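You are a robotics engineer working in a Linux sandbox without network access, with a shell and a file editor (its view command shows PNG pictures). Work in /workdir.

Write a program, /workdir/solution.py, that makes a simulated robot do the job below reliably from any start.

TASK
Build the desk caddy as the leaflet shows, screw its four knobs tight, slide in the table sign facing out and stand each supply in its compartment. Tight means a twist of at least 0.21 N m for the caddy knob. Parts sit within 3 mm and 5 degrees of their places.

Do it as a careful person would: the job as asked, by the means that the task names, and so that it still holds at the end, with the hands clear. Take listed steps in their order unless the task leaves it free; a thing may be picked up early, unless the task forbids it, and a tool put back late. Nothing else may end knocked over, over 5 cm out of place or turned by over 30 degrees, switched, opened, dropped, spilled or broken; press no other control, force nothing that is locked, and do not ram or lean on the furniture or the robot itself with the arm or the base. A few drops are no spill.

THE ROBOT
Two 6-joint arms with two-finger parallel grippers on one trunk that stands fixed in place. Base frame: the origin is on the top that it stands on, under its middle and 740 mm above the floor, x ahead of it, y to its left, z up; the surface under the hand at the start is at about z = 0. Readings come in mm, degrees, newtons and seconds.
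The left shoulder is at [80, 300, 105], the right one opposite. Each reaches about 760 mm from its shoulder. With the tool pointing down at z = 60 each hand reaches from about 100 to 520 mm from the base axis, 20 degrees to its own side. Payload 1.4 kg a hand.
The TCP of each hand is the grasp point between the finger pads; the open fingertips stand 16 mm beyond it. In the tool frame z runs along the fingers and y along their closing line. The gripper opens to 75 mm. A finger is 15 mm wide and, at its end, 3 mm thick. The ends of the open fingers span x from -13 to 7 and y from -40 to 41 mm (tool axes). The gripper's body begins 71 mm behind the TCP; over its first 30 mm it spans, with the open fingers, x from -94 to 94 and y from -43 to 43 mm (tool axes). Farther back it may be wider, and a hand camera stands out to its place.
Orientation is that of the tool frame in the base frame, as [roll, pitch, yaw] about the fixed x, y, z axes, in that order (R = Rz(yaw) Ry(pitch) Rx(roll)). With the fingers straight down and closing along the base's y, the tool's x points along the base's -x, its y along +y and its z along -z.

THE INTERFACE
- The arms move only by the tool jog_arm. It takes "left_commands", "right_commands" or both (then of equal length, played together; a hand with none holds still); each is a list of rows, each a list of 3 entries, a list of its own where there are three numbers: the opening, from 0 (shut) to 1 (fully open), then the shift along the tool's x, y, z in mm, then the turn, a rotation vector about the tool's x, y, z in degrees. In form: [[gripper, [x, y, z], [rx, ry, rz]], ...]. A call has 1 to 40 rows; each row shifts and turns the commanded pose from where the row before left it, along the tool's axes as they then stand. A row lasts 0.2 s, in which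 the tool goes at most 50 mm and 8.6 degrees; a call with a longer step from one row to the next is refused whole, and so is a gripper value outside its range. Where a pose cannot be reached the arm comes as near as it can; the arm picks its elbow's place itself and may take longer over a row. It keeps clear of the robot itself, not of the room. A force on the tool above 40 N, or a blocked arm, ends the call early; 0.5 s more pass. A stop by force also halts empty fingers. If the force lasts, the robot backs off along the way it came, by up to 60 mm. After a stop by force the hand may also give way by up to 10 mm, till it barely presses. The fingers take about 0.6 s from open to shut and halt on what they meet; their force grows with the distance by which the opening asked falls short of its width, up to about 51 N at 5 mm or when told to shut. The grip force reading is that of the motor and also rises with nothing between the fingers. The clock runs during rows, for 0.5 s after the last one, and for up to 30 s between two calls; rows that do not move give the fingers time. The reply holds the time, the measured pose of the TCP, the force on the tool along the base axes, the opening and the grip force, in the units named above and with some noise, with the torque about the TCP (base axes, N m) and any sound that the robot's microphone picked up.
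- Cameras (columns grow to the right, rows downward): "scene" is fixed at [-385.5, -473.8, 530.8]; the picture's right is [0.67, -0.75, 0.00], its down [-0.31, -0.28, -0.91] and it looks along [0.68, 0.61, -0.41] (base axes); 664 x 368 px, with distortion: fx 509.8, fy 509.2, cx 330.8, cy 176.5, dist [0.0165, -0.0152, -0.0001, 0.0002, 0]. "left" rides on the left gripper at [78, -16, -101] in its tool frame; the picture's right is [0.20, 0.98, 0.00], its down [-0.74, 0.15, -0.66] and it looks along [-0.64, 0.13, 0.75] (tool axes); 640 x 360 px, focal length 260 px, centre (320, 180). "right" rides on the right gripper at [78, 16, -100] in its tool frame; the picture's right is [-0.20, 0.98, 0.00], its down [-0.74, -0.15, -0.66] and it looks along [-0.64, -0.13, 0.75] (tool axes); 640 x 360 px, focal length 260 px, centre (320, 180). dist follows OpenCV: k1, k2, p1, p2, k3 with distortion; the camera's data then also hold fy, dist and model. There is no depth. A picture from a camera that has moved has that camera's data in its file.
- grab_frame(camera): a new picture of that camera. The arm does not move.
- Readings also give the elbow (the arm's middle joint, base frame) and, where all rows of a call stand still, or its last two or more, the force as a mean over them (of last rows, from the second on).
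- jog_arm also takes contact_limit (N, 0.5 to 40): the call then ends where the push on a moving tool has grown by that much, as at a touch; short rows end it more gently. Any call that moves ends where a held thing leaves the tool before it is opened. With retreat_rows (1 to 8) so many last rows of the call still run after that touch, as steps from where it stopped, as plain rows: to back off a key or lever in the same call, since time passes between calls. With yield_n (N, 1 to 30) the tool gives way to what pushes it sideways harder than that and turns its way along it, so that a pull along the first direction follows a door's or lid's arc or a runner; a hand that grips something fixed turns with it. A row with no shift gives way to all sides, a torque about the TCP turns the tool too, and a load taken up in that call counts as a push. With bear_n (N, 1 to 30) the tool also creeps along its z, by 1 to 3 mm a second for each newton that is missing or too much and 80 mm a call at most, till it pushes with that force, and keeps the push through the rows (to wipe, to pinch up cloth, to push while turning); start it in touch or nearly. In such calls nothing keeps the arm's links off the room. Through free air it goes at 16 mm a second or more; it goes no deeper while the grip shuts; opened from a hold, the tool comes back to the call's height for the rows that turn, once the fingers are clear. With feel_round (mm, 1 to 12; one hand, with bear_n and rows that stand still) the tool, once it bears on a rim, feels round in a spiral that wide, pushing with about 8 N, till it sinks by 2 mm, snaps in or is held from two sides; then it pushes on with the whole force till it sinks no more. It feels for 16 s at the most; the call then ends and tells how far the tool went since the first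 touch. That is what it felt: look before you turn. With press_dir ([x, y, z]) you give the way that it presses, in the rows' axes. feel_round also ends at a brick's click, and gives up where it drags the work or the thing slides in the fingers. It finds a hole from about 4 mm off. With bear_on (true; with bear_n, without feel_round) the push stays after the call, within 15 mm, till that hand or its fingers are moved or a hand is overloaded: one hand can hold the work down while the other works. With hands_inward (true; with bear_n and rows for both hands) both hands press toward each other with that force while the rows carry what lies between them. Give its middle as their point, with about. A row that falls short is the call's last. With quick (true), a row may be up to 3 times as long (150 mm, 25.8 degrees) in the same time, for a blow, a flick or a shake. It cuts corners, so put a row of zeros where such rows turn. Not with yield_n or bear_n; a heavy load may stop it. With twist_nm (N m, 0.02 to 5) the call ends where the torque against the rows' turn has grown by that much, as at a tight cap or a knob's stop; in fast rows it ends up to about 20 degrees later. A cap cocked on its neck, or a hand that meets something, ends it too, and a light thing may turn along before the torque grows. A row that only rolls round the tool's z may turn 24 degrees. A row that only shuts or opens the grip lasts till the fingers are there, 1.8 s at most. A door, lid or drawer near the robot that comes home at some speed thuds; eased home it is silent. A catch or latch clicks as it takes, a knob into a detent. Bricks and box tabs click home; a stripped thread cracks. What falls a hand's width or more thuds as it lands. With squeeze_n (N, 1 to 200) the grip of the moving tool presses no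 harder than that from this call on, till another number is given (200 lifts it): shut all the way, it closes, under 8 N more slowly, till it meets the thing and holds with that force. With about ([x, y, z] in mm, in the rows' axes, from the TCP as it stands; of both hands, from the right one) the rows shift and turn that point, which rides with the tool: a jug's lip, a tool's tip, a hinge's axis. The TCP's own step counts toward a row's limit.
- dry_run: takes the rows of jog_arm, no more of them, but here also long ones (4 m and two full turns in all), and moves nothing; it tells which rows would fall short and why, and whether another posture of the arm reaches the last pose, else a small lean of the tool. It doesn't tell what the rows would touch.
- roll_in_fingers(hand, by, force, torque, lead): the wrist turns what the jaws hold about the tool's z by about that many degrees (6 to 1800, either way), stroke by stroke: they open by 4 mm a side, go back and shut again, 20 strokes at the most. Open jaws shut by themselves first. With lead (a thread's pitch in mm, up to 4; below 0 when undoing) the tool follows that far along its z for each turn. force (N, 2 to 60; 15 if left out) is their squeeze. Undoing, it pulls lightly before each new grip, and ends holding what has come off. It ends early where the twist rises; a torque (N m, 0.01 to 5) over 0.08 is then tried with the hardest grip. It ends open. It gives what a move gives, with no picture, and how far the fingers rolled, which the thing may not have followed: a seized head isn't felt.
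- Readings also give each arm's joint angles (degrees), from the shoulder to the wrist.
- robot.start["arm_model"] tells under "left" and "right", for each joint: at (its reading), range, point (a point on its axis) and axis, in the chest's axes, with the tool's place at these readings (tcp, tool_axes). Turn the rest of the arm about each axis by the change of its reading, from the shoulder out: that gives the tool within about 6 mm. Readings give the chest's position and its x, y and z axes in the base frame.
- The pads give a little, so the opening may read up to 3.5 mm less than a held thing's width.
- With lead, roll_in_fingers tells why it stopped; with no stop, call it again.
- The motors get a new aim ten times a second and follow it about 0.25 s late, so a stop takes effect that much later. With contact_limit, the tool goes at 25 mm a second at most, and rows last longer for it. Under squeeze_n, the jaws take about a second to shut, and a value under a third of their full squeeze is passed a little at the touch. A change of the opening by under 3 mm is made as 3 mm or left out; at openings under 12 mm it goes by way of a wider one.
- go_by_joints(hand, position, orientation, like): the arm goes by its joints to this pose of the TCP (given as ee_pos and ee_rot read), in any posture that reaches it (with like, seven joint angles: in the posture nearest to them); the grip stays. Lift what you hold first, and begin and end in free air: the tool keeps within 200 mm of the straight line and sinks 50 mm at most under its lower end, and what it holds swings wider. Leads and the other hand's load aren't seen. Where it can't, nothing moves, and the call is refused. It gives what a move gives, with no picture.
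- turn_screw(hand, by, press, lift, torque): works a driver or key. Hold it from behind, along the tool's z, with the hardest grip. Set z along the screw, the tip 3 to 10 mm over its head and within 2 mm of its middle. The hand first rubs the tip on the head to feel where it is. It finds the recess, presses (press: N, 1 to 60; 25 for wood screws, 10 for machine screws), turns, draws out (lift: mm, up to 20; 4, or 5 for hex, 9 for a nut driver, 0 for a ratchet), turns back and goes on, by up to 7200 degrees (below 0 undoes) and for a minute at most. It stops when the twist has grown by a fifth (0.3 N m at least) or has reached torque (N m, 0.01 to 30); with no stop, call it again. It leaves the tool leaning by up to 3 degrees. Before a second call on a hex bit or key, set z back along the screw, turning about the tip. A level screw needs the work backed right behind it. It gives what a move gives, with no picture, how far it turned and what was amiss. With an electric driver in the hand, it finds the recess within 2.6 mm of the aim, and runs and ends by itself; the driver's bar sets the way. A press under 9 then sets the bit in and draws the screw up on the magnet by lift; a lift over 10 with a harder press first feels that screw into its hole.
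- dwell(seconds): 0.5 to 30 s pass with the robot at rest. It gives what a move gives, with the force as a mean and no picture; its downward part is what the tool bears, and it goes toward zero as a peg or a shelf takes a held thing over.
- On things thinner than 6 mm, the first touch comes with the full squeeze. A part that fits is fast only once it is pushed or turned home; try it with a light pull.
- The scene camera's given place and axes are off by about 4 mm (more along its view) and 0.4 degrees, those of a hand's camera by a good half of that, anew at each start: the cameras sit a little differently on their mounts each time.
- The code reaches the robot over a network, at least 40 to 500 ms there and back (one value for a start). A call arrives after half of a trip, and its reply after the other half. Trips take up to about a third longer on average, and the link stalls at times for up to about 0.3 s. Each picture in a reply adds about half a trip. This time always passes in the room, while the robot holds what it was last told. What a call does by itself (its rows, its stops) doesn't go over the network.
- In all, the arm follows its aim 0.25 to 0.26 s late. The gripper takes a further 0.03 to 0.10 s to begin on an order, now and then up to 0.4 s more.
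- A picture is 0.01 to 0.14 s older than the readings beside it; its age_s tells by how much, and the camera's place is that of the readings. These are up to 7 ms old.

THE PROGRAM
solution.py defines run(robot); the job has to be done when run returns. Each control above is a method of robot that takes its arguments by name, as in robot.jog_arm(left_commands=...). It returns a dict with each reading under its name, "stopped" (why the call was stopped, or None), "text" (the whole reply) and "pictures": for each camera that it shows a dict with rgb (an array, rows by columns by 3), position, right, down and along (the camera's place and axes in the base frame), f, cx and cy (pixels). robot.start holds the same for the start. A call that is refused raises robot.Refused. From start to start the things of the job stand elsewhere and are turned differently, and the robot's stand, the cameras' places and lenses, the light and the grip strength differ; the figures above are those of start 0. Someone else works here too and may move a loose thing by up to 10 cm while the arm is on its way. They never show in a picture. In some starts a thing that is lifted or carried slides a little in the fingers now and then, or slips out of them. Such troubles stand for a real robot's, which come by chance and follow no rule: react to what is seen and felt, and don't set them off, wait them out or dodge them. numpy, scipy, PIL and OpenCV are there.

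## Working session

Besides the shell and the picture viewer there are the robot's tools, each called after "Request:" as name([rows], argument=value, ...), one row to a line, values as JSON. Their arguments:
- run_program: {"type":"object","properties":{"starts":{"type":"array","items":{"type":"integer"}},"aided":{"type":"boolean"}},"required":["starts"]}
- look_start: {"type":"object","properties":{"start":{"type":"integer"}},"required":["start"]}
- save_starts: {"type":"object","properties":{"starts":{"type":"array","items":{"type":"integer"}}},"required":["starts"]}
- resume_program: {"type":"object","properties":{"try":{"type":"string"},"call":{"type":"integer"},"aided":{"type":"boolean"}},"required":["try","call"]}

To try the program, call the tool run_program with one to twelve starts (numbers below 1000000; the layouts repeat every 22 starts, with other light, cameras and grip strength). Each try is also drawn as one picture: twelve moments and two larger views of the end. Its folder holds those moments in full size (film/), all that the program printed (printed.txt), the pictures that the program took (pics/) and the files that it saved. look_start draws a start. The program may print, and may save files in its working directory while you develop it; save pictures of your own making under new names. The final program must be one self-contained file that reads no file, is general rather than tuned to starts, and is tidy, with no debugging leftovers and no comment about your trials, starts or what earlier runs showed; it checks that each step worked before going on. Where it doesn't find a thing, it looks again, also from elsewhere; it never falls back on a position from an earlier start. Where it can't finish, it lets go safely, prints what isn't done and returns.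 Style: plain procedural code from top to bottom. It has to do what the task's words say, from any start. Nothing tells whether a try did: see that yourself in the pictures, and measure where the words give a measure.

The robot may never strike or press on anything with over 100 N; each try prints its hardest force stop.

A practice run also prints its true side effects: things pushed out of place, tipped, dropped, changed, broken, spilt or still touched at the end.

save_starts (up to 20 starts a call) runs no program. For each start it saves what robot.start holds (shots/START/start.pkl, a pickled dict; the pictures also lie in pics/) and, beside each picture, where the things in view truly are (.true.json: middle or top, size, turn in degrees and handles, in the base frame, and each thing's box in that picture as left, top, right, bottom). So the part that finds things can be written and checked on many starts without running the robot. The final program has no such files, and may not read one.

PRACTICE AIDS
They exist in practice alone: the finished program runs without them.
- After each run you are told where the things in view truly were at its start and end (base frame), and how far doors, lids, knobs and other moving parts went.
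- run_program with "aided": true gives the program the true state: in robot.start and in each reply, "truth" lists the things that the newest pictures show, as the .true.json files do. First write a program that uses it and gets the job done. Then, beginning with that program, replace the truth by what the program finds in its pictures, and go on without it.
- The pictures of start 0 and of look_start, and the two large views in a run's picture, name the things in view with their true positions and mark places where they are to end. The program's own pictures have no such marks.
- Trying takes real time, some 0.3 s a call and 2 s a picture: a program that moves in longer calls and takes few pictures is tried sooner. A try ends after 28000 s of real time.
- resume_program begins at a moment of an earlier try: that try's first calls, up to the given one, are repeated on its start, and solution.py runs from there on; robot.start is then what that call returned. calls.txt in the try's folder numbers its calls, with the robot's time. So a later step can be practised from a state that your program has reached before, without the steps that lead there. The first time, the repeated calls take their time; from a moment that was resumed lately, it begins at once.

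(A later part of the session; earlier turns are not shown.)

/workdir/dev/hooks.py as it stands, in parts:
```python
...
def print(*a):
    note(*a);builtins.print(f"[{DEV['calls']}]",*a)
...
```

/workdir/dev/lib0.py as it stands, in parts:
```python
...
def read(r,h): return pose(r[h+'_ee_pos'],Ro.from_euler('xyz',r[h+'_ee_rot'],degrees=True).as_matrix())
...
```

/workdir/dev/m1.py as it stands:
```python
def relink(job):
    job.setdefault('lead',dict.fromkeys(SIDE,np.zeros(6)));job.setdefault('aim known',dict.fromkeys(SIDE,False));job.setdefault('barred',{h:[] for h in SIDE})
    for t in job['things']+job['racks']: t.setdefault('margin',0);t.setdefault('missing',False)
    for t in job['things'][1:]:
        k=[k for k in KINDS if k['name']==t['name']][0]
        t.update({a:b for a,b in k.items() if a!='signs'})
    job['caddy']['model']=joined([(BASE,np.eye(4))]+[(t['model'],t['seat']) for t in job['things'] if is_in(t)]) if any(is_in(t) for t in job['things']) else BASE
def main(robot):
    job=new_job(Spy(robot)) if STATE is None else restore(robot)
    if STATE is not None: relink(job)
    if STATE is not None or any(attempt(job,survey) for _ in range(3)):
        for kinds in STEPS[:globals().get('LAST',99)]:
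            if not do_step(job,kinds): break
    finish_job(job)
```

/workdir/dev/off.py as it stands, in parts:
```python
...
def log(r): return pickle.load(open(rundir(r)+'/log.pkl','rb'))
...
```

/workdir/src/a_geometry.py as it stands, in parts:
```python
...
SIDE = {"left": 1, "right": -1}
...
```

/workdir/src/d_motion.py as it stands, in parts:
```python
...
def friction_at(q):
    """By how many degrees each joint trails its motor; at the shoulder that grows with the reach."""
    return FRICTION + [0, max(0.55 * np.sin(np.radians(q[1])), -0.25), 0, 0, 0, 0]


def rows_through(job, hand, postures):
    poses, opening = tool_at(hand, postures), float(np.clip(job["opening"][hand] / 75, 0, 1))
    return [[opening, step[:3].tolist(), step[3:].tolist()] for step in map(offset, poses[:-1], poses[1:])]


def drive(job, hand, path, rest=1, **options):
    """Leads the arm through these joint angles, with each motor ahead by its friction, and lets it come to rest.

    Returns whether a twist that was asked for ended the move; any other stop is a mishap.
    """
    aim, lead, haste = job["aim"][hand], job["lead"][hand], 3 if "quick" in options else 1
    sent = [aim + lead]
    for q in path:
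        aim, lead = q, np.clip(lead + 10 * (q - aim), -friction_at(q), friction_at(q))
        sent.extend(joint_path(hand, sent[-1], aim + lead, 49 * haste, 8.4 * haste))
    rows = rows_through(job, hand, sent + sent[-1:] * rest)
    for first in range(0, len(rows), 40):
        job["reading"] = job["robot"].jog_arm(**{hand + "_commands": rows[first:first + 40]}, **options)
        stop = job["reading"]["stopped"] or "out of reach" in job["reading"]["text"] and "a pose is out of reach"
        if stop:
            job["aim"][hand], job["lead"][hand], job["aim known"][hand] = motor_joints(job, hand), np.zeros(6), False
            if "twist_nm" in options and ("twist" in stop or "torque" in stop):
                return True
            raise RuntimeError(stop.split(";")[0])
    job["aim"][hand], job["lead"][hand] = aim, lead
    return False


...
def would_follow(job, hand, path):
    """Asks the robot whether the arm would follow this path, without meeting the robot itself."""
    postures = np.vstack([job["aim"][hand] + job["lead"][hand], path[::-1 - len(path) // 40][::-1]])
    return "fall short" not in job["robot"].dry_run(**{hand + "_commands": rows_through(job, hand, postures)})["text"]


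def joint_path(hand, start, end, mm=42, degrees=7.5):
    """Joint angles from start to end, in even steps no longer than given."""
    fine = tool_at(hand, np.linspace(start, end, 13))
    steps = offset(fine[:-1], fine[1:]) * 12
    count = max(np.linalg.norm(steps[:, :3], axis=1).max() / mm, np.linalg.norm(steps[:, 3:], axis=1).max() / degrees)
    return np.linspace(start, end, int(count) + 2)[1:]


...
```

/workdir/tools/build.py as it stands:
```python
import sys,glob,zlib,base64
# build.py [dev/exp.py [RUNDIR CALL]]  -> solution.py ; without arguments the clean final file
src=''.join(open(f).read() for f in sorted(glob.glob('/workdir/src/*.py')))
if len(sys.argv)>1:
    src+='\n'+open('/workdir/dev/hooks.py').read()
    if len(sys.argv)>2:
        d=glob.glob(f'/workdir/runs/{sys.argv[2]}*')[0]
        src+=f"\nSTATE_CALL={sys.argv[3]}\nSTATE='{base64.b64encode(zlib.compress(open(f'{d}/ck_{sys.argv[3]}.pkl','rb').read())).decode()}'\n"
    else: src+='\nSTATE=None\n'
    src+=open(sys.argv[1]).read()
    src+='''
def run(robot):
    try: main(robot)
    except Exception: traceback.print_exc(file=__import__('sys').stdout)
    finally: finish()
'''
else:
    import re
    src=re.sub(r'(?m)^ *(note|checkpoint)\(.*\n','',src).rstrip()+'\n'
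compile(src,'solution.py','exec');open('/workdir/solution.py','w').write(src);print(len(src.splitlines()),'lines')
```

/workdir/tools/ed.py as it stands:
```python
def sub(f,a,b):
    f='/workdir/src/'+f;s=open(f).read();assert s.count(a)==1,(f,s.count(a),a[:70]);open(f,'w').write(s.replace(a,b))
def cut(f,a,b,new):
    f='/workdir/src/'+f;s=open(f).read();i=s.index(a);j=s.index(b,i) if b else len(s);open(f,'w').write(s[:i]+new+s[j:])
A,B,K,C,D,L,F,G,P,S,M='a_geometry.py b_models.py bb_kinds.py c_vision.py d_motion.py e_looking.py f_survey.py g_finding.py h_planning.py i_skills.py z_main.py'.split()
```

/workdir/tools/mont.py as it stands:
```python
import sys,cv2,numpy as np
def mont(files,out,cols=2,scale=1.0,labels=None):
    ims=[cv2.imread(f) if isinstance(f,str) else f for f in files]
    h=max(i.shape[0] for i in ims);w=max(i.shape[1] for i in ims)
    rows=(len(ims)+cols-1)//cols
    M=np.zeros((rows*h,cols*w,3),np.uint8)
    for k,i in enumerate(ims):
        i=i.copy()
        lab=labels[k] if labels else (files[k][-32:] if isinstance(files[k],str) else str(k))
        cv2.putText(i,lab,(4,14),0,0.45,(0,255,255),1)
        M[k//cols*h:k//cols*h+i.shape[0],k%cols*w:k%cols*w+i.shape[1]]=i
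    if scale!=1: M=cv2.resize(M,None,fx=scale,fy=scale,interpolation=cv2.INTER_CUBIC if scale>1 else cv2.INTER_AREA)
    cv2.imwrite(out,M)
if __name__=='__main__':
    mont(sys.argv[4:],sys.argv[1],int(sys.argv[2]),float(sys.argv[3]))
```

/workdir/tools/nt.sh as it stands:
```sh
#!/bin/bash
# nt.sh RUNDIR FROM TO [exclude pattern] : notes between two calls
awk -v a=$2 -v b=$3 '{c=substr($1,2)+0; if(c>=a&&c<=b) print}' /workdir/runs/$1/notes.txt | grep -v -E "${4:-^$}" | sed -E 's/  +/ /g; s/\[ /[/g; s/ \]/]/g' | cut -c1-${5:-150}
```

```bash
cd /workdir && cat > /tmp/e7.py <<'EOF'
exec(open('/workdir/tools/ed.py').read())
cut(D,'def drive(job','    rows = rows_through(job, hand, sent +','''def motor_path(job, hand, path, haste=1):
    """What the motors are told so that the joints follow this path: each is kept ahead by its friction."""
    aim, lead = job["aim"][hand], job["lead"][hand]
    sent = [aim + lead]
    for q in path:
        aim, lead = q, np.clip(lead + 10 * (q - aim), -friction_at(q), friction_at(q))
        sent.extend(joint_path(hand, sent[-1], aim + lead, 49 * haste, 8.4 * haste))
    return sent, aim, lead


def drive(job, hand, path, rest=1, **options):
    """Leads the arm through these joint angles and lets it come to rest.

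    Returns whether a twist that was asked for ended the move; any other stop is a mishap.
    """
    sent, aim, lead = motor_path(job, hand, path, 3 if "quick" in options else 1)
''')
sub(D,'''            raise RuntimeError(stop.split(";")[0])''','''            job["barred"][hand] += [aim] * ("out of reach" in stop)
            raise RuntimeError(stop.split(";")[0])''')
sub(D,'''    postures = np.vstack([job["aim"][hand] + job["lead"][hand], path[::-1 - len(path) // 40][::-1]])
''','''    sent = np.array(motor_path(job, hand, path)[0])
    postures = sent[np.linspace(0, len(sent) - 1, min(len(sent), 41)).round().astype(int)]
''')
EOF
python3 /tmp/e7.py; cp -r src src_039; python3 tools/build.py dev/m1.py
```

```text
2326 lines
```

Request:
run_program(starts=[272,269,271,281,282,283,284,267])

```text
start 272: the program ran to its end; ended at 2527 s after 1358 calls; force stops 0; side effects: none; picture: runs/040_start272/film.png
truly, at the start (base frame, mm): caddy base middle [161.0, -69.0, 40.0], turned -62.0 degrees; corner post middle [388.0, 200.0, 33.0], turned 44.0 degrees; corner post middle [362.0, -97.0, 33.0], turned -89.0 degrees; corner post middle [44.0, 158.0, 33.0], turned 166.0 degrees; corner post middle [258.0, 340.0, 33.0], turned -91.0 degrees; red caddy wall middle [203.0, 105.0, 36.0], turned -90.0 degrees; yellow caddy wall middle [294.0, 105.0, 36.0], turned -90.0 degrees; green caddy wall middle [338.0, 105.0, 36.0], turned -90.0 degrees; blue caddy wall middle [250.0, 105.0, 36.0], turned -90.0 degrees; lower divider middle [255.0, -255.0, 35.0], turned -90.0 degrees; upper divider middle [295.0, -255.0, 35.0], turned -90.0 degrees; crayon tube middle [310.0, -372.0, 51.0], turned -170.0 degrees; glue stick middle [216.0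, -377.0, 55.0], turned 144.0 degrees; glue bottle middle [115.0, -100.0, 29.0], turned 157.0 degrees; pencil tube middle [473.0, -386.0, 56.0], turned 116.0 degrees; caddy knob middle [20.0, 107.0, 7.0], turned 2.0 degrees
truly, at the end (base frame, mm): caddy base middle [197.0, -99.0, 40.0], turned -82.0 degrees; corner post middle [150.0, -160.0, 40.0], turned 8.0 degrees; corner post middle [136.0, -53.0, 40.0], turned -82.0 degrees; corner post middle [257.0, -145.0, 40.0], turned 97.0 degrees; corner post middle [243.0, -39.0, 40.0], turned -172.0 degrees; red caddy wall middle [142.0, -107.0, 41.0], turned -82.0 degrees; yellow caddy wall middle [203.0, -151.0, 41.0], turned 8.0 degrees; green caddy wall middle [248.0, -92.0, 41.0], turned 98.0 degrees; blue caddy wall middle [189.0, -48.0, 41.0], turned -172.0 degrees; lower divider middle [197.0, -99.0, 40.0], turned -82.0 degrees; upper divider middle [196.0, -99.0, 40.0], turned -172.0 degrees; table sign middle [138.0, -107.0, 63.0], turned -82.0 degrees; crayon tube middle [166.0, -77.0, 61.0], turned 124.0 degrees; glue stick middle [176.0, -128.0, 65.0], turned -166.0 degrees; glue bottle middle [223.0, -120.0, 75.0], turned 75.0 degrees; pencil tube middle [473.0, -386.0, 56.0], turned 116.0 degrees
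[157] Trouble: stopped in row 5 (left hand): the held thing left the tool
[1249] Trouble: the pencil tube is not where it was
[1262] Trouble: the pencil tube is not where it was
[1275] Trouble: the pencil tube is not where it was
[1288] Trouble: the pencil tube is not where it was
[1301] Trouble: the pencil tube is not where it was
[1314] Trouble: the pencil tube is not where it was
[1327] Trouble: the pencil tube is not where it was
[1340] Trouble: the pencil tube is not where it was
[1353] Trouble: the pencil tube is not where it was
[1358] Not done: pencil tube

start 269: the program ran to its end; ended at 630 s after 333 calls; force stops 0; side effects: none; picture: runs/040_start269/film.png
truly, at the start (base frame, mm): caddy base middle [262.0, 4.0, 40.0], turned -78.0 degrees; corner post middle [252.0, 331.0, 33.0], turned -177.0 degrees; corner post middle [448.0, 265.0, 33.0], turned -175.0 degrees; corner post middle [145.0, 286.0, 33.0], turned 81.0 degrees; corner post middle [155.0, 411.0, 33.0], turned 61.0 degrees; red caddy wall middle [203.0, 205.0, 36.0], turned -90.0 degrees; yellow caddy wall middle [294.0, 205.0, 36.0], turned -90.0 degrees; green caddy wall middle [338.0, 205.0, 36.0], turned -90.0 degrees; blue caddy wall middle [250.0, 205.0, 36.0], turned -90.0 degrees; lower divider middle [255.0, -155.0, 35.0], turned -90.0 degrees; upper divider middle [295.0, -155.0, 35.0], turned -90.0 degrees; table sign middle [190.0, -155.0, 30.0], turned -90.0 degrees; crayon tube middle [255.0, -287.0, 51.0], turned 101.0 degrees; glue stick middle [364.0, -273.0, 55.0], turned -36.0 degrees; glue bottle middle [356.0, -170.0, 65.0], turned 73.0 degrees; pencil tube middle [122.0, -174.0, 56.0], turned -145.0 degrees
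truly, at the end (base frame, mm): caddy base middle [261.0, 43.0, 40.0], turned -6.0 degrees; corner post middle [309.0, -17.0, 40.0], turned 84.0 degrees; corner post middle [214.0, 103.0, 40.0], turned -97.0 degrees; corner post middle [145.0, 286.0, 33.0], turned 81.0 degrees; corner post middle [202.0, -5.0, 40.0], turned -5.0 degrees; red caddy wall middle [203.0, 205.0, 36.0], turned -90.0 degrees; yellow caddy wall middle [294.0, 205.0, 36.0], turned -90.0 degrees; green caddy wall middle [338.0, 205.0, 36.0], turned -90.0 degrees; blue caddy wall middle [248.0, 204.0, 36.0], turned -90.0 degrees; lower divider middle [255.0, -155.0, 35.0], turned -90.0 degrees; upper divider middle [295.0, -155.0, 35.0], turned -90.0 degrees; table sign middle [190.0, -155.0, 30.0], turned -90.0 degrees; crayon tube middle [255.0, -287.0, 51.0], turned 101.0 degrees; glue stick middle [364.0, -273.0, 55.0], turned -36.0 degrees; glue bottle middle [356.0, -170.0, 65.0], turned 73.0 degrees; pencil tube middle [122.0, -174.0, 56.0], turned -145.0 degrees
[211] Trouble: there is no free way
[306] Trouble: there is no free way
[317] Trouble: the hand does not settle over the post
[318] Trouble: no hand can bring the post to its seat
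[322] Trouble: there is no free way
[323] Trouble: no hand can bring the post to its seat
[324] Trouble: no hand can bring the post to its seat
[325] Trouble: no hand can bring the post to its seat
[326] Trouble: no hand can bring the post to its seat
[333] Not done: glue bottle, crayon tube, glue stick, pencil tube, red wall, yellow wall, green wall, blue wall, upper divider, lower divider, table sign, post, knob, knob, knob, knob

start 271: the program ran to its end; ended at 3056 s after 1626 calls; force stops 0; side effects: none; picture: runs/040_start271/film.png
truly, at the start (base frame, mm): caddy base middle [260.0, -130.0, 40.0], turned -90.0 degrees; corner post middle [161.0, 170.0, 33.0], turned -154.0 degrees; corner post middle [232.0, 173.0, 33.0], turned -30.0 degrees; corner post middle [270.0, 229.0, 33.0], turned -178.0 degrees; red caddy wall middle [203.0, 55.0, 36.0], turned -90.0 degrees; yellow caddy wall middle [294.0, 55.0, 36.0], turned -90.0 degrees; green caddy wall middle [338.0, 55.0, 36.0], turned -90.0 degrees; lower divider middle [255.0, -305.0, 35.0], turned -90.0 degrees; upper divider middle [295.0, -305.0, 35.0], turned -90.0 degrees; table sign middle [190.0, -305.0, 30.0], turned -90.0 degrees; crayon tube middle [560.0, -423.0, 51.0], turned -29.0 degrees; glue stick middle [428.0, -300.0, 55.0], turned 145.0 degrees; glue bottle middle [96.0, -442.0, 65.0], turned 94.0 degrees; pencil tube middle [207.0, -447.0, 56.0], turned -55.0 degrees; caddy knob middle [126.0, -249.0, 7.0], turned 15.0 degrees; caddy knob middle [414.0, -422.0, 7.0], turned -118.0 degrees
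truly, at the end (base frame, mm): caddy base middle [302.0, -149.0, 40.0], turned 73.0 degrees; corner post middle [266.0, -82.0, 40.0], turned -107.0 degrees; corner post middle [338.0, -216.0, 40.0], turned 73.0 degrees; corner post middle [235.0, -185.0, 40.0], turned -17.0 degrees; yellow caddy wall middle [317.0, -99.0, 41.0], turned 164.0 degrees; green caddy wall middle [252.0, -134.0, 41.0], turned -107.0 degrees; blue caddy wall middle [287.0, -199.0, 41.0], turned -17.0 degrees; table sign middle [358.0, -166.0, 63.0], turned 74.0 degrees; crayon tube middle [319.0, -183.0, 61.0], turned 31.0 degrees; glue stick middle [335.0, -133.0, 65.0], turned -170.0 degrees; glue bottle middle [286.0, -117.0, 75.0], turned 152.0 degrees; pencil tube middle [270.0, -169.0, 66.0], turned 50.0 degrees; caddy knob middle [338.0, -216.0, 80.0], turned -63.0 degrees; caddy knob middle [235.0, -186.0, 80.0], turned 27.0 degrees; caddy knob middle [266.0, -82.0, 80.0], turned 58.0 degrees; caddy knob middle [369.0, -113.0, 80.0], turned 20.0 degrees
[1107] Trouble: a pose is out of reach
[1108] Trouble: a pose is out of reach
[1402] Trouble: the crayon tube is not where it was
[1415] Trouble: the crayon tube is not where it was
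[1428] Trouble: the crayon tube is not where it was
[1441] Trouble: the crayon tube is not where it was
[1454] Trouble: the crayon tube is not where it was
[1467] Trouble: the crayon tube is not where it was
[1626] The caddy is built and filled.

start 281: the program ran to its end; ended at 1326 s after 763 calls; force stops 0; side effects: none; picture: runs/040_start281/film.png
truly, at the start (base frame, mm): caddy base middle [357.0, 44.0, 40.0], turned -99.0 degrees; corner post middle [110.0, 55.0, 33.0], turned 89.0 degrees; corner post middle [143.0, 250.0, 33.0], turned 146.0 degrees; corner post middle [83.0, 419.0, 33.0], turned 155.0 degrees; corner post middle [263.0, 339.0, 33.0], turned -37.0 degrees; red caddy wall middle [203.0, 205.0, 36.0], turned -90.0 degrees; yellow caddy wall middle [294.0, 205.0, 36.0], turned -90.0 degrees; green caddy wall middle [338.0, 205.0, 36.0], turned -90.0 degrees; blue caddy wall middle [250.0, 205.0, 36.0], turned -90.0 degrees; lower divider middle [255.0, -155.0, 35.0], turned -90.0 degrees; upper divider middle [295.0, -155.0, 35.0], turned -90.0 degrees; table sign middle [190.0, -155.0, 30.0], turned -90.0 degrees; glue stick middle [212.0, -308.0, 55.0], turned -47.0 degrees; glue bottle middle [350.0, -332.0, 65.0], turned -142.0 degrees; pencil tube middle [396.0, -131.0, 56.0], turned 48.0 degrees; caddy knob middle [236.0, -67.0, 7.0], turned 28.0 degrees
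truly, at the end (base frame, mm): caddy base middle [258.0, 50.0, 40.0], turned -47.0 degrees; corner post middle [255.0, -26.0, 40.0], turned 43.0 degrees; corner post middle [334.0, 48.0, 40.0], turned 133.0 degrees; corner post middle [260.0, 127.0, 40.0], turned -137.0 degrees; corner post middle [181.0, 53.0, 40.0], turned -47.0 degrees; red caddy wall middle [217.0, 13.0, 41.0], turned -47.0 degrees; yellow caddy wall middle [293.0, 12.0, 41.0], turned 43.0 degrees; green caddy wall middle [296.0, 86.0, 41.0], turned 133.0 degrees; blue caddy wall middle [222.0, 89.0, 41.0], turned -137.0 degrees; lower divider middle [258.0, 51.0, 40.0], turned -47.0 degrees; upper divider middle [257.0, 51.0, 40.0], turned -137.0 degrees; table sign middle [190.0, -155.0, 30.0], turned -90.0 degrees; glue stick middle [212.0, -308.0, 55.0], turned -47.0 degrees; glue bottle middle [350.0, -332.0, 65.0], turned -142.0 degrees; pencil tube middle [396.0, -131.0, 56.0], turned 48.0 degrees; caddy knob middle [236.0, -67.0, 7.0], turned 28.0 degrees
[207] Trouble: there is no free way
[208] Trouble: there is no free way
[209] Trouble: there is no free way
[210] Trouble: there is no free way
[211] Trouble: there is no free way
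[212] Trouble: there is no free way
[737] Trouble: there is no free way
[738] Trouble: there is no free way
[739] Trouble: there is no free way
[740] Trouble: there is no free way
[741] Trouble: there is no free way
[742] Trouble: there is no free way
[743] Trouble: there is no free way
[744] Trouble: there is no free way
[745] Trouble: there is no free way
[763] Not done: glue bottle, crayon tube, glue stick, pencil tube, table sign, knob, knob, knob

start 282: the program ran to its end; ended at 1871 s after 1250 calls; force stops 0; side effects: none; picture: runs/040_start282/film.png
truly, at the start (base frame, mm): caddy base middle [172.0, 474.0, 40.0], turned 76.0 degrees; corner post middle [225.0, 902.0, 33.0], turned -171.0 degrees; corner post middle [94.0, 760.0, 33.0], turned -115.0 degrees; corner post middle [269.0, 785.0, 33.0], turned -16.0 degrees; corner post middle [70.0, 673.0, 33.0], turned -13.0 degrees; red caddy wall middle [153.0, 655.0, 36.0], turned -90.0 degrees; yellow caddy wall middle [244.0, 655.0, 36.0], turned -90.0 degrees; green caddy wall middle [288.0, 655.0, 36.0], turned -90.0 degrees; blue caddy wall middle [200.0, 655.0, 36.0], turned -90.0 degrees; lower divider middle [205.0, 295.0, 35.0], turned -90.0 degrees; upper divider middle [245.0, 295.0, 35.0], turned -90.0 degrees; table sign middle [140.0, 295.0, 30.0], turned -90.0 degrees; crayon tube middle [147.0, 199.0, 51.0], turned -133.0 degrees; glue stick middle [-47.0, 228.0, 55.0], turned -86.0 degrees; glue bottle middle [349.0, 240.0, 65.0], turned 155.0 degrees; pencil tube middle [280.0, 98.0, 56.0], turned 19.0 degrees
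truly, at the end (base frame, mm): caddy base middle [131.0, 474.0, 40.0], turned 30.0 degrees; corner post middle [111.0, 400.0, 40.0], turned 30.0 degrees; corner post middle [151.0, 548.0, 40.0], turned -150.0 degrees; corner post middle [57.0, 494.0, 40.0], turned -60.0 degrees; corner post middle [204.0, 454.0, 40.0], turned 120.0 degrees; red caddy wall middle [158.0, 426.0, 41.0], turned 30.0 degrees; yellow caddy wall middle [176.0, 500.0, 41.0], turned 120.0 degrees; green caddy wall middle [105.0, 519.0, 41.0], turned -150.0 degrees; blue caddy wall middle [86.0, 448.0, 41.0], turned -60.0 degrees; lower divider middle [131.0, 474.0, 40.0], turned 30.0 degrees; upper divider middle [131.0, 474.0, 40.0], turned -60.0 degrees; table sign middle [140.0, 295.0, 30.0], turned -90.0 degrees; crayon tube middle [147.0, 199.0, 51.0], turned -133.0 degrees; glue stick middle [-47.0, 228.0, 55.0], turned -86.0 degrees; glue bottle middle [349.0, 240.0, 65.0], turned 155.0 degrees; pencil tube middle [280.0, 98.0, 56.0], turned 19.0 degrees
[1235] Trouble: a pose is out of reach
[1237] Trouble: no hand can turn the knob
[1238] Trouble: no hand can turn the knob
[1239] Trouble: no hand can turn the knob
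[1240] Trouble: no hand can turn the knob
[1241] Trouble: no hand can turn the knob
[1242] Trouble: no hand can turn the knob
[1243] Trouble: no hand can turn the knob
[1244] Trouble: no hand can turn the knob
[1250] Not done: glue bottle, crayon tube, glue stick, pencil tube, table sign, knob

start 283: the program ran to its end; ended at 2810 s after 1655 calls; force stops 0; side effects: none; picture: runs/040_start283/film.png
truly, at the start (base frame, mm): caddy base middle [260.0, 220.0, 40.0], turned -90.0 degrees; corner post middle [365.0, 280.0, 33.0], turned -128.0 degrees; corner post middle [133.0, 357.0, 33.0], turned 116.0 degrees; corner post middle [99.0, 546.0, 33.0], turned -42.0 degrees; red caddy wall middle [203.0, 405.0, 36.0], turned -90.0 degrees; yellow caddy wall middle [294.0, 405.0, 36.0], turned -90.0 degrees; green caddy wall middle [338.0, 405.0, 36.0], turned -90.0 degrees; blue caddy wall middle [250.0, 405.0, 36.0], turned -90.0 degrees; lower divider middle [255.0, 45.0, 35.0], turned -90.0 degrees; upper divider middle [295.0, 45.0, 35.0], turned -90.0 degrees; table sign middle [190.0, 45.0, 30.0], turned -90.0 degrees; crayon tube middle [102.0, 164.0, 51.0], turned 117.0 degrees; glue stick middle [352.0, -57.0, 55.0], turned 43.0 degrees; glue bottle middle [495.0, 10.0, 65.0], turned -22.0 degrees; pencil tube middle [479.0, -106.0, 56.0], turned 19.0 degrees; caddy knob middle [378.0, 557.0, 7.0], turned -175.0 degrees
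truly, at the end (base frame, mm): caddy base middle [327.0, 234.0, 40.0], turned -139.0 degrees; corner post middle [251.0, 238.0, 40.0], turned -49.0 degrees; corner post middle [322.0, 157.0, 40.0], turned 41.0 degrees; corner post middle [332.0, 310.0, 40.0], turned -139.0 degrees; corner post middle [404.0, 229.0, 40.0], turned 131.0 degrees; red caddy wall middle [291.0, 275.0, 41.0], turned -138.0 degrees; yellow caddy wall middle [288.0, 199.0, 41.0], turned -49.0 degrees; green caddy wall middle [361.0, 194.0, 41.0], turned 41.0 degrees; blue caddy wall middle [366.0, 268.0, 41.0], turned 131.0 degrees; lower divider middle [327.0, 234.0, 40.0], turned 42.0 degrees; upper divider middle [327.0, 234.0, 40.0], turned -49.0 degrees; table sign middle [289.0, 277.0, 63.0], turned -138.0 degrees; crayon tube middle [330.0, 270.0, 61.0], turned 49.0 degrees; glue stick middle [293.0, 237.0, 65.0], turned -6.0 degrees; glue bottle middle [326.0, 200.0, 75.0], turned -38.0 degrees; pencil tube middle [362.0, 234.0, 66.0], turned -94.0 degrees
[1367] Trouble: the glue bottle is nowhere to be seen
[1571] Trouble: the pencil tube is not where it was
[1597] Trouble: the pencil tube is not where it was
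[1655] The caddy is built and filled.

start 284: the program ran to its end; ended at 3097 s after 1829 calls; force stops 0; side effects: none; picture: runs/040_start284/film.png
truly, at the start (base frame, mm): caddy base middle [214.0, -140.0, 40.0], turned 9.0 degrees; corner post middle [350.0, 49.0, 33.0], turned -39.0 degrees; corner post middle [106.0, 118.0, 33.0], turned -13.0 degrees; corner post middle [29.0, 157.0, 33.0], turned 148.0 degrees; corner post middle [185.0, 157.0, 33.0], turned 66.0 degrees; red caddy wall middle [153.0, 55.0, 36.0], turned -90.0 degrees; yellow caddy wall middle [244.0, 55.0, 36.0], turned -90.0 degrees; green caddy wall middle [288.0, 55.0, 36.0], turned -90.0 degrees; blue caddy wall middle [200.0, 55.0, 36.0], turned -90.0 degrees; lower divider middle [205.0, -305.0, 35.0], turned -90.0 degrees; upper divider middle [245.0, -305.0, 35.0], turned -90.0 degrees; table sign middle [140.0, -305.0, 30.0], turned -90.0 degrees; crayon tube middle [353.0, -131.0, 51.0], turned 144.0 degrees; glue stick middle [3.0, -131.0, 55.0], turned -137.0 degrees; glue bottle middle [302.0, -397.0, 65.0], turned 7.0 degrees; caddy knob middle [74.0, -122.0, 7.0], turned 108.0 degrees
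truly, at the end (base frame, mm): caddy base middle [297.0, -118.0, 40.0], turned -91.0 degrees; corner post middle [351.0, -65.0, 40.0], turned 180.0 degrees; corner post middle [243.0, -63.0, 40.0], turned -91.0 degrees; corner post middle [242.0, -171.0, 40.0], turned -1.0 degrees; red caddy wall middle [241.0, -117.0, 41.0], turned -91.0 degrees; yellow caddy wall middle [296.0, -169.0, 41.0], turned -1.0 degrees; green caddy wall middle [349.0, -119.0, 41.0], turned 89.0 degrees; blue caddy wall middle [297.0, -66.0, 41.0], turned 179.0 degrees; lower divider middle [296.0, -118.0, 40.0], turned -91.0 degrees; upper divider middle [297.0, -118.0, 40.0], turned 179.0 degrees; table sign middle [238.0, -116.0, 63.0], turned -91.0 degrees; crayon tube middle [273.0, -92.0, 61.0], turned 47.0 degrees; glue stick middle [270.0, -144.0, 65.0], turned 178.0 degrees; glue bottle middle [323.0, -140.0, 75.0], turned 144.0 degrees; pencil tube middle [319.0, -95.0, 66.0], turned 41.0 degrees; caddy knob middle [350.0, -172.0, 80.0], turned -122.0 degrees
[251] Trouble: there is no free way
[382] Trouble: a pose is out of reach
[387] Trouble: a pose is out of reach
[591] Trouble: the knob's thread has not caught
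[1395] Trouble: the table sign does not go in
[1396] Trouble: no hand can bring the table sign to its seat
[1397] Trouble: no hand can bring the table sign to its seat
[1407] Trouble: a pose is out of reach
[1559] Trouble: the table sign does not go in
[1802] Trouble: a pose is out of reach
[1829] The caddy is built and filled.

start 267: the program ran to its end; ended at 2291 s after 1535 calls; force stops 0; side effects: none; picture: runs/040_start267/film.png
truly, at the start (base frame, mm): caddy base middle [230.0, 215.0, 40.0], turned 142.0 degrees; corner post middle [130.0, 450.0, 33.0], turned 148.0 degrees; corner post middle [160.0, 550.0, 33.0], turned -127.0 degrees; corner post middle [396.0, 527.0, 33.0], turned -14.0 degrees; red caddy wall middle [203.0, 405.0, 36.0], turned -90.0 degrees; yellow caddy wall middle [294.0, 405.0, 36.0], turned -90.0 degrees; green caddy wall middle [338.0, 405.0, 36.0], turned -90.0 degrees; lower divider middle [255.0, 45.0, 35.0], turned -90.0 degrees; upper divider middle [295.0, 45.0, 35.0], turned -90.0 degrees; table sign middle [190.0, 45.0, 30.0], turned -90.0 degrees; crayon tube middle [80.0, 63.0, 51.0], turned 169.0 degrees; glue stick middle [576.0, -25.0, 55.0], turned 123.0 degrees; glue bottle middle [-1.0, 152.0, 65.0], turned -177.0 degrees; pencil tube middle [391.0, -231.0, 56.0], turned -7.0 degrees; caddy knob middle [364.0, 20.0, 7.0], turned -174.0 degrees; caddy knob middle [386.0, 383.0, 7.0], turned 162.0 degrees
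truly, at the end (base frame, mm): caddy base middle [200.0, 211.0, 40.0], turned 154.0 degrees; corner post middle [272.0, 236.0, 40.0], turned 154.0 degrees; corner post middle [225.0, 139.0, 40.0], turned 64.0 degrees; corner post middle [175.0, 283.0, 40.0], turned -116.0 degrees; red caddy wall middle [224.0, 261.0, 41.0], turned 154.0 degrees; yellow caddy wall middle [153.0, 234.0, 41.0], turned -116.0 degrees; green caddy wall middle [178.0, 165.0, 41.0], turned -26.0 degrees; blue caddy wall middle [247.0, 188.0, 41.0], turned 64.0 degrees; lower divider middle [200.0, 211.0, 40.0], turned -26.0 degrees; upper divider middle [200.0, 211.0, 40.0], turned -116.0 degrees; table sign middle [190.0, 45.0, 30.0], turned -90.0 degrees; crayon tube middle [80.0, 63.0, 51.0], turned 169.0 degrees; glue stick middle [576.0, -25.0, 55.0], turned 123.0 degrees; glue bottle middle [-1.0, 152.0, 65.0], turned -177.0 degrees; pencil tube middle [391.0, -231.0, 56.0], turned -7.0 degrees; caddy knob middle [225.0, 139.0, 80.0], turned 148.0 degrees
[1520] Trouble: a pose is out of reach
[1522] Trouble: no hand can turn the knob
[1523] Trouble: no hand can turn the knob
[1524] Trouble: no hand can turn the knob
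[1525] Trouble: no hand can turn the knob
[1526] Trouble: no hand can turn the knob
[1527] Trouble: no hand can turn the knob
[1528] Trouble: no hand can turn the knob
[1529] Trouble: no hand can turn the knob
[1535] Not done: glue bottle, crayon tube, glue stick, pencil tube, table sign, knob
```

```bash
cd /workdir; for r in 282:1222:1238 267:1508:1523; do IFS=: read s a b <<< "$r"; echo == $s; tools/nt.sh 040_start$s $a $b 'signs|CHECK|settle' 130 | tail -16; done; cat > dev/txt.py <<'EOF'
exec(open('/workdir/dev/off.py').read())
import re
r,a,b=sys.argv[1],int(sys.argv[2]),int(sys.argv[3])
for l in log(r):
    if l[0]=='call' and a<=l[1]<=b and l[2]!='grab_frame':
        t=l[4]['text'];m=re.findall(r'\((row[^()]*)\)',t)
        if m or len(sys.argv)>4: print(l[1],l[2],[x[:90] for x in m[:1]],[np.delete(l[4][h+'_joint angles'],2).round().tolist() for h in SIDE if h+'_commands' in l[3] and h+'_joint angles' in l[4]])
EOF
python3 dev/txt.py 040_start282 1228 1238; python3 dev/txt.py 040_start267 1510 1523; python3 dev/txt.py 040_start271 1100 1110;python3 dev/txt.py 040_start284 370 390; python3 dev/txt.py 040_start284 1400 1410; python3 dev/txt.py 040_start284 1795 1805
```

```text
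== 282
[1224 1839s] in hand knob 0.9 0.79 [0.88 0.51 0.18 -0.31 1.16 -0.] [0.88 0.51 0.18 -0.31 1.16 -0.]
[1227 1844s] locate caddy 0.83 0.76 [0.48 -1.73 -0.3 -0.22 -0.44 -0.03]
[1227 1844s] in hand knob 0.86 0.8 [0.09 0.02 -0.08 0.11 -0.12 0.] [0.97 0.52 0.1 -0.2 1.04 0.]
[1229 1847s] lag [0.34 0.15 0.02 0.29 0.18 0.38] [-0.12 1.15 0.08]
[1230 1847s] locate caddy 0.83 0.76 [-0.01 -0.05 0.06 -0.1 -0.13 0.28]
[1230 1847s] in hand knob 0.88 0.75 [0.01 -0.04 0.07 0.06 -0.23 -0.] [0.94 0.48 0.21 -0.19 0.87 -0.]
[1230 1847s] line up miss [-1.1 0.39 -0.07 0.54 0.18 -0.24]
[1231 1849s] lag [0.2 0.13 0.08 0.24 0.24 0.29] [0.24 0.59 -0.13]
[1232 1849s] locate caddy 0.82 0.74 [-0.05 0.44 0.01 0.04 0.05 -0.05]
[1232 1849s] in hand knob 0.82 0.81 [0.01 -0. -0.03 0.3 -0.27 0.] [0.94 0.51 0.14 0.1 0.77 0.]
[1232 1849s] line up miss [0.29 0.09 0.17 -0.06 -0.21 0.1]
[1233 1851s] lower 2.0 [0.38 0.03 6.03 -0.31 -0.47 -0.] [0.2, 1.9, 6.1]
[1234 1853s] jiggle [0.05 -0.26 6.09 -0.28 -0.9 0.18]
[1235 1856s] Trouble: a pose is out of reach
[1237 1859s] Trouble: no hand can turn the knob
[1238 1860s] Trouble: no hand can turn the knob
== 267
[1508 2258s] turn 3.5 False 0.04 [-1.0, 1.3, 14.4] 27.0 19.93
[1509 2259s] turn 3.5 False 0.08 [0.3, -0.2, 16.9] 27.0 20.15
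[1510 2260s] turn 3.5 False 0.13 [-0.4, 1.6, 14.3] 27.0 20.17
[1511 2261s] turn 3.5 False 0.09 [0.1, 1.6, 13.5] 27.0 20.03
[1512 2263s] turn 3.5 False 0.06 [-0.2, 2.2, 13.5] 27.0 20.14
[1513 2264s] turn 3.5 False 0.06 [-0.3, 2.2, 14.9] 27.0 20.07
[1514 2265s] turn 3.5 False 0.05 [-0.4, 3.7, 13.7] 27.0 19.92
[1514 2265s] PULLED [0. 0.01 -0.01 0.01 0. -0.04 0. 0.05 0.01 -0.02 -0.02 -0.03] 0.08
[1517 2268s] locate caddy 0.82 0.76 [2.56 1.32 -0.31 -0.23 -0.04 -0.91]
[1519 2272s] width 27.0 27.6
[1520 2274s] Trouble: a pose is out of reach
[1522 2278s] Trouble: no hand can turn the knob
[1523 2279s] Trouble: no hand can turn the knob
1235 jog_arm ["row 10: the arm would meet the robot's body; short by 3.0 mm and 7.0 degrees"] [[-67.0, -30.0, 131.0, 74.0, 88.0, -6.0]]
1520 jog_arm ["row 5: the arm would meet the robot's body; short by 7.0 mm and 18.0 degrees"] [[9.0, -26.0, 132.0, 73.0, 89.0, -2.0]]
1107 jog_arm ["row 2: the arm would meet the robot's body; short by 10.0 mm and 1.0 degrees"] [[69.0, 61.0, 42.0, 69.0, 57.0, 101.0]]
1108 jog_arm ["row 2: the arm would meet the robot's body; short by 6.0 mm and 0.0 degrees"] [[69.0, 61.0, 42.0, 69.0, 57.0, 101.0]]
1407 jog_arm ["row 1: the arm would meet the robot's body; short by 3.0 mm and 0.0 degrees"] [[58.0, -18.0, 140.0, 82.0, 106.0, -28.0]]
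```

```bash
cd /workdir; wc -l src/*.py; ls runs | tail -12; cat tools/ev.sh tools/nt.sh; cat dev/m1.py; cat dev/txt.py
```

```text
   145 src/a_geometry.py
   104 src/b_models.py
   112 src/bb_kinds.py
   224 src/c_vision.py
   357 src/d_motion.py
   314 src/e_looking.py
    77 src/f_survey.py
   180 src/g_finding.py
   271 src/h_planning.py
   385 src/i_skills.py
    94 src/z_main.py
  2263 total
037_start239
037_start240
039_start250
039_start251
040_start267
040_start269
040_start271
040_start272
040_start281
040_start282
040_start283
040_start284
#!/bin/bash
# ev.sh RUNDIR [pattern] : main events
grep -E "${2:-Trouble|choice|STOPPED|seated|width|Traceback|Error}" /workdir/runs/$1/notes.txt | sed -E 's/  +/ /g; s/\[ /[/g; s/ \]/]/g' | cut -c1-${3:-130}
#!/bin/bash
# nt.sh RUNDIR FROM TO [exclude pattern] : notes between two calls
awk -v a=$2 -v b=$3 '{c=substr($1,2)+0; if(c>=a&&c<=b) print}' /workdir/runs/$1/notes.txt | grep -v -E "${4:-^$}" | sed -E 's/  +/ /g; s/\[ /[/g; s/ \]/]/g' | cut -c1-${5:-150}
def relink(job):
    job.setdefault('lead',dict.fromkeys(SIDE,np.zeros(6)));job.setdefault('aim known',dict.fromkeys(SIDE,False));job.setdefault('barred',{h:[] for h in SIDE})
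    for t in job['things']+job['racks']: t.setdefault('margin',0);t.setdefault('missing',False)
    for t in job['things'][1:]:
        k=[k for k in KINDS if k['name']==t['name']][0]
        t.update({a:b for a,b in k.items() if a!='signs'})
    job['caddy']['model']=joined([(BASE,np.eye(4))]+[(t['model'],t['seat']) for t in job['things'] if is_in(t)]) if any(is_in(t) for t in job['things']) else BASE
def main(robot):
    job=new_job(Spy(robot)) if STATE is None else restore(robot)
    if STATE is not None: relink(job)
    if STATE is not None or any(attempt(job,survey) for _ in range(3)):
        for kinds in STEPS[:globals().get('LAST',99)]:
            if not do_step(job,kinds): break
    finish_job(job)
exec(open('/workdir/dev/off.py').read())
import re
r,a,b=sys.argv[1],int(sys.argv[2]),int(sys.argv[3])
for l in log(r):
    if l[0]=='call' and a<=l[1]<=b and l[2]!='grab_frame':
        t=l[4]['text'];m=re.findall(r'\((row[^()]*)\)',t)
        if m or len(sys.argv)>4: print(l[1],l[2],[x[:90] for x in m[:1]],[np.delete(l[4][h+'_joint angles'],2).round().tolist() for h in SIDE if h+'_commands' in l[3] and h+'_joint angles' in l[4]])
```

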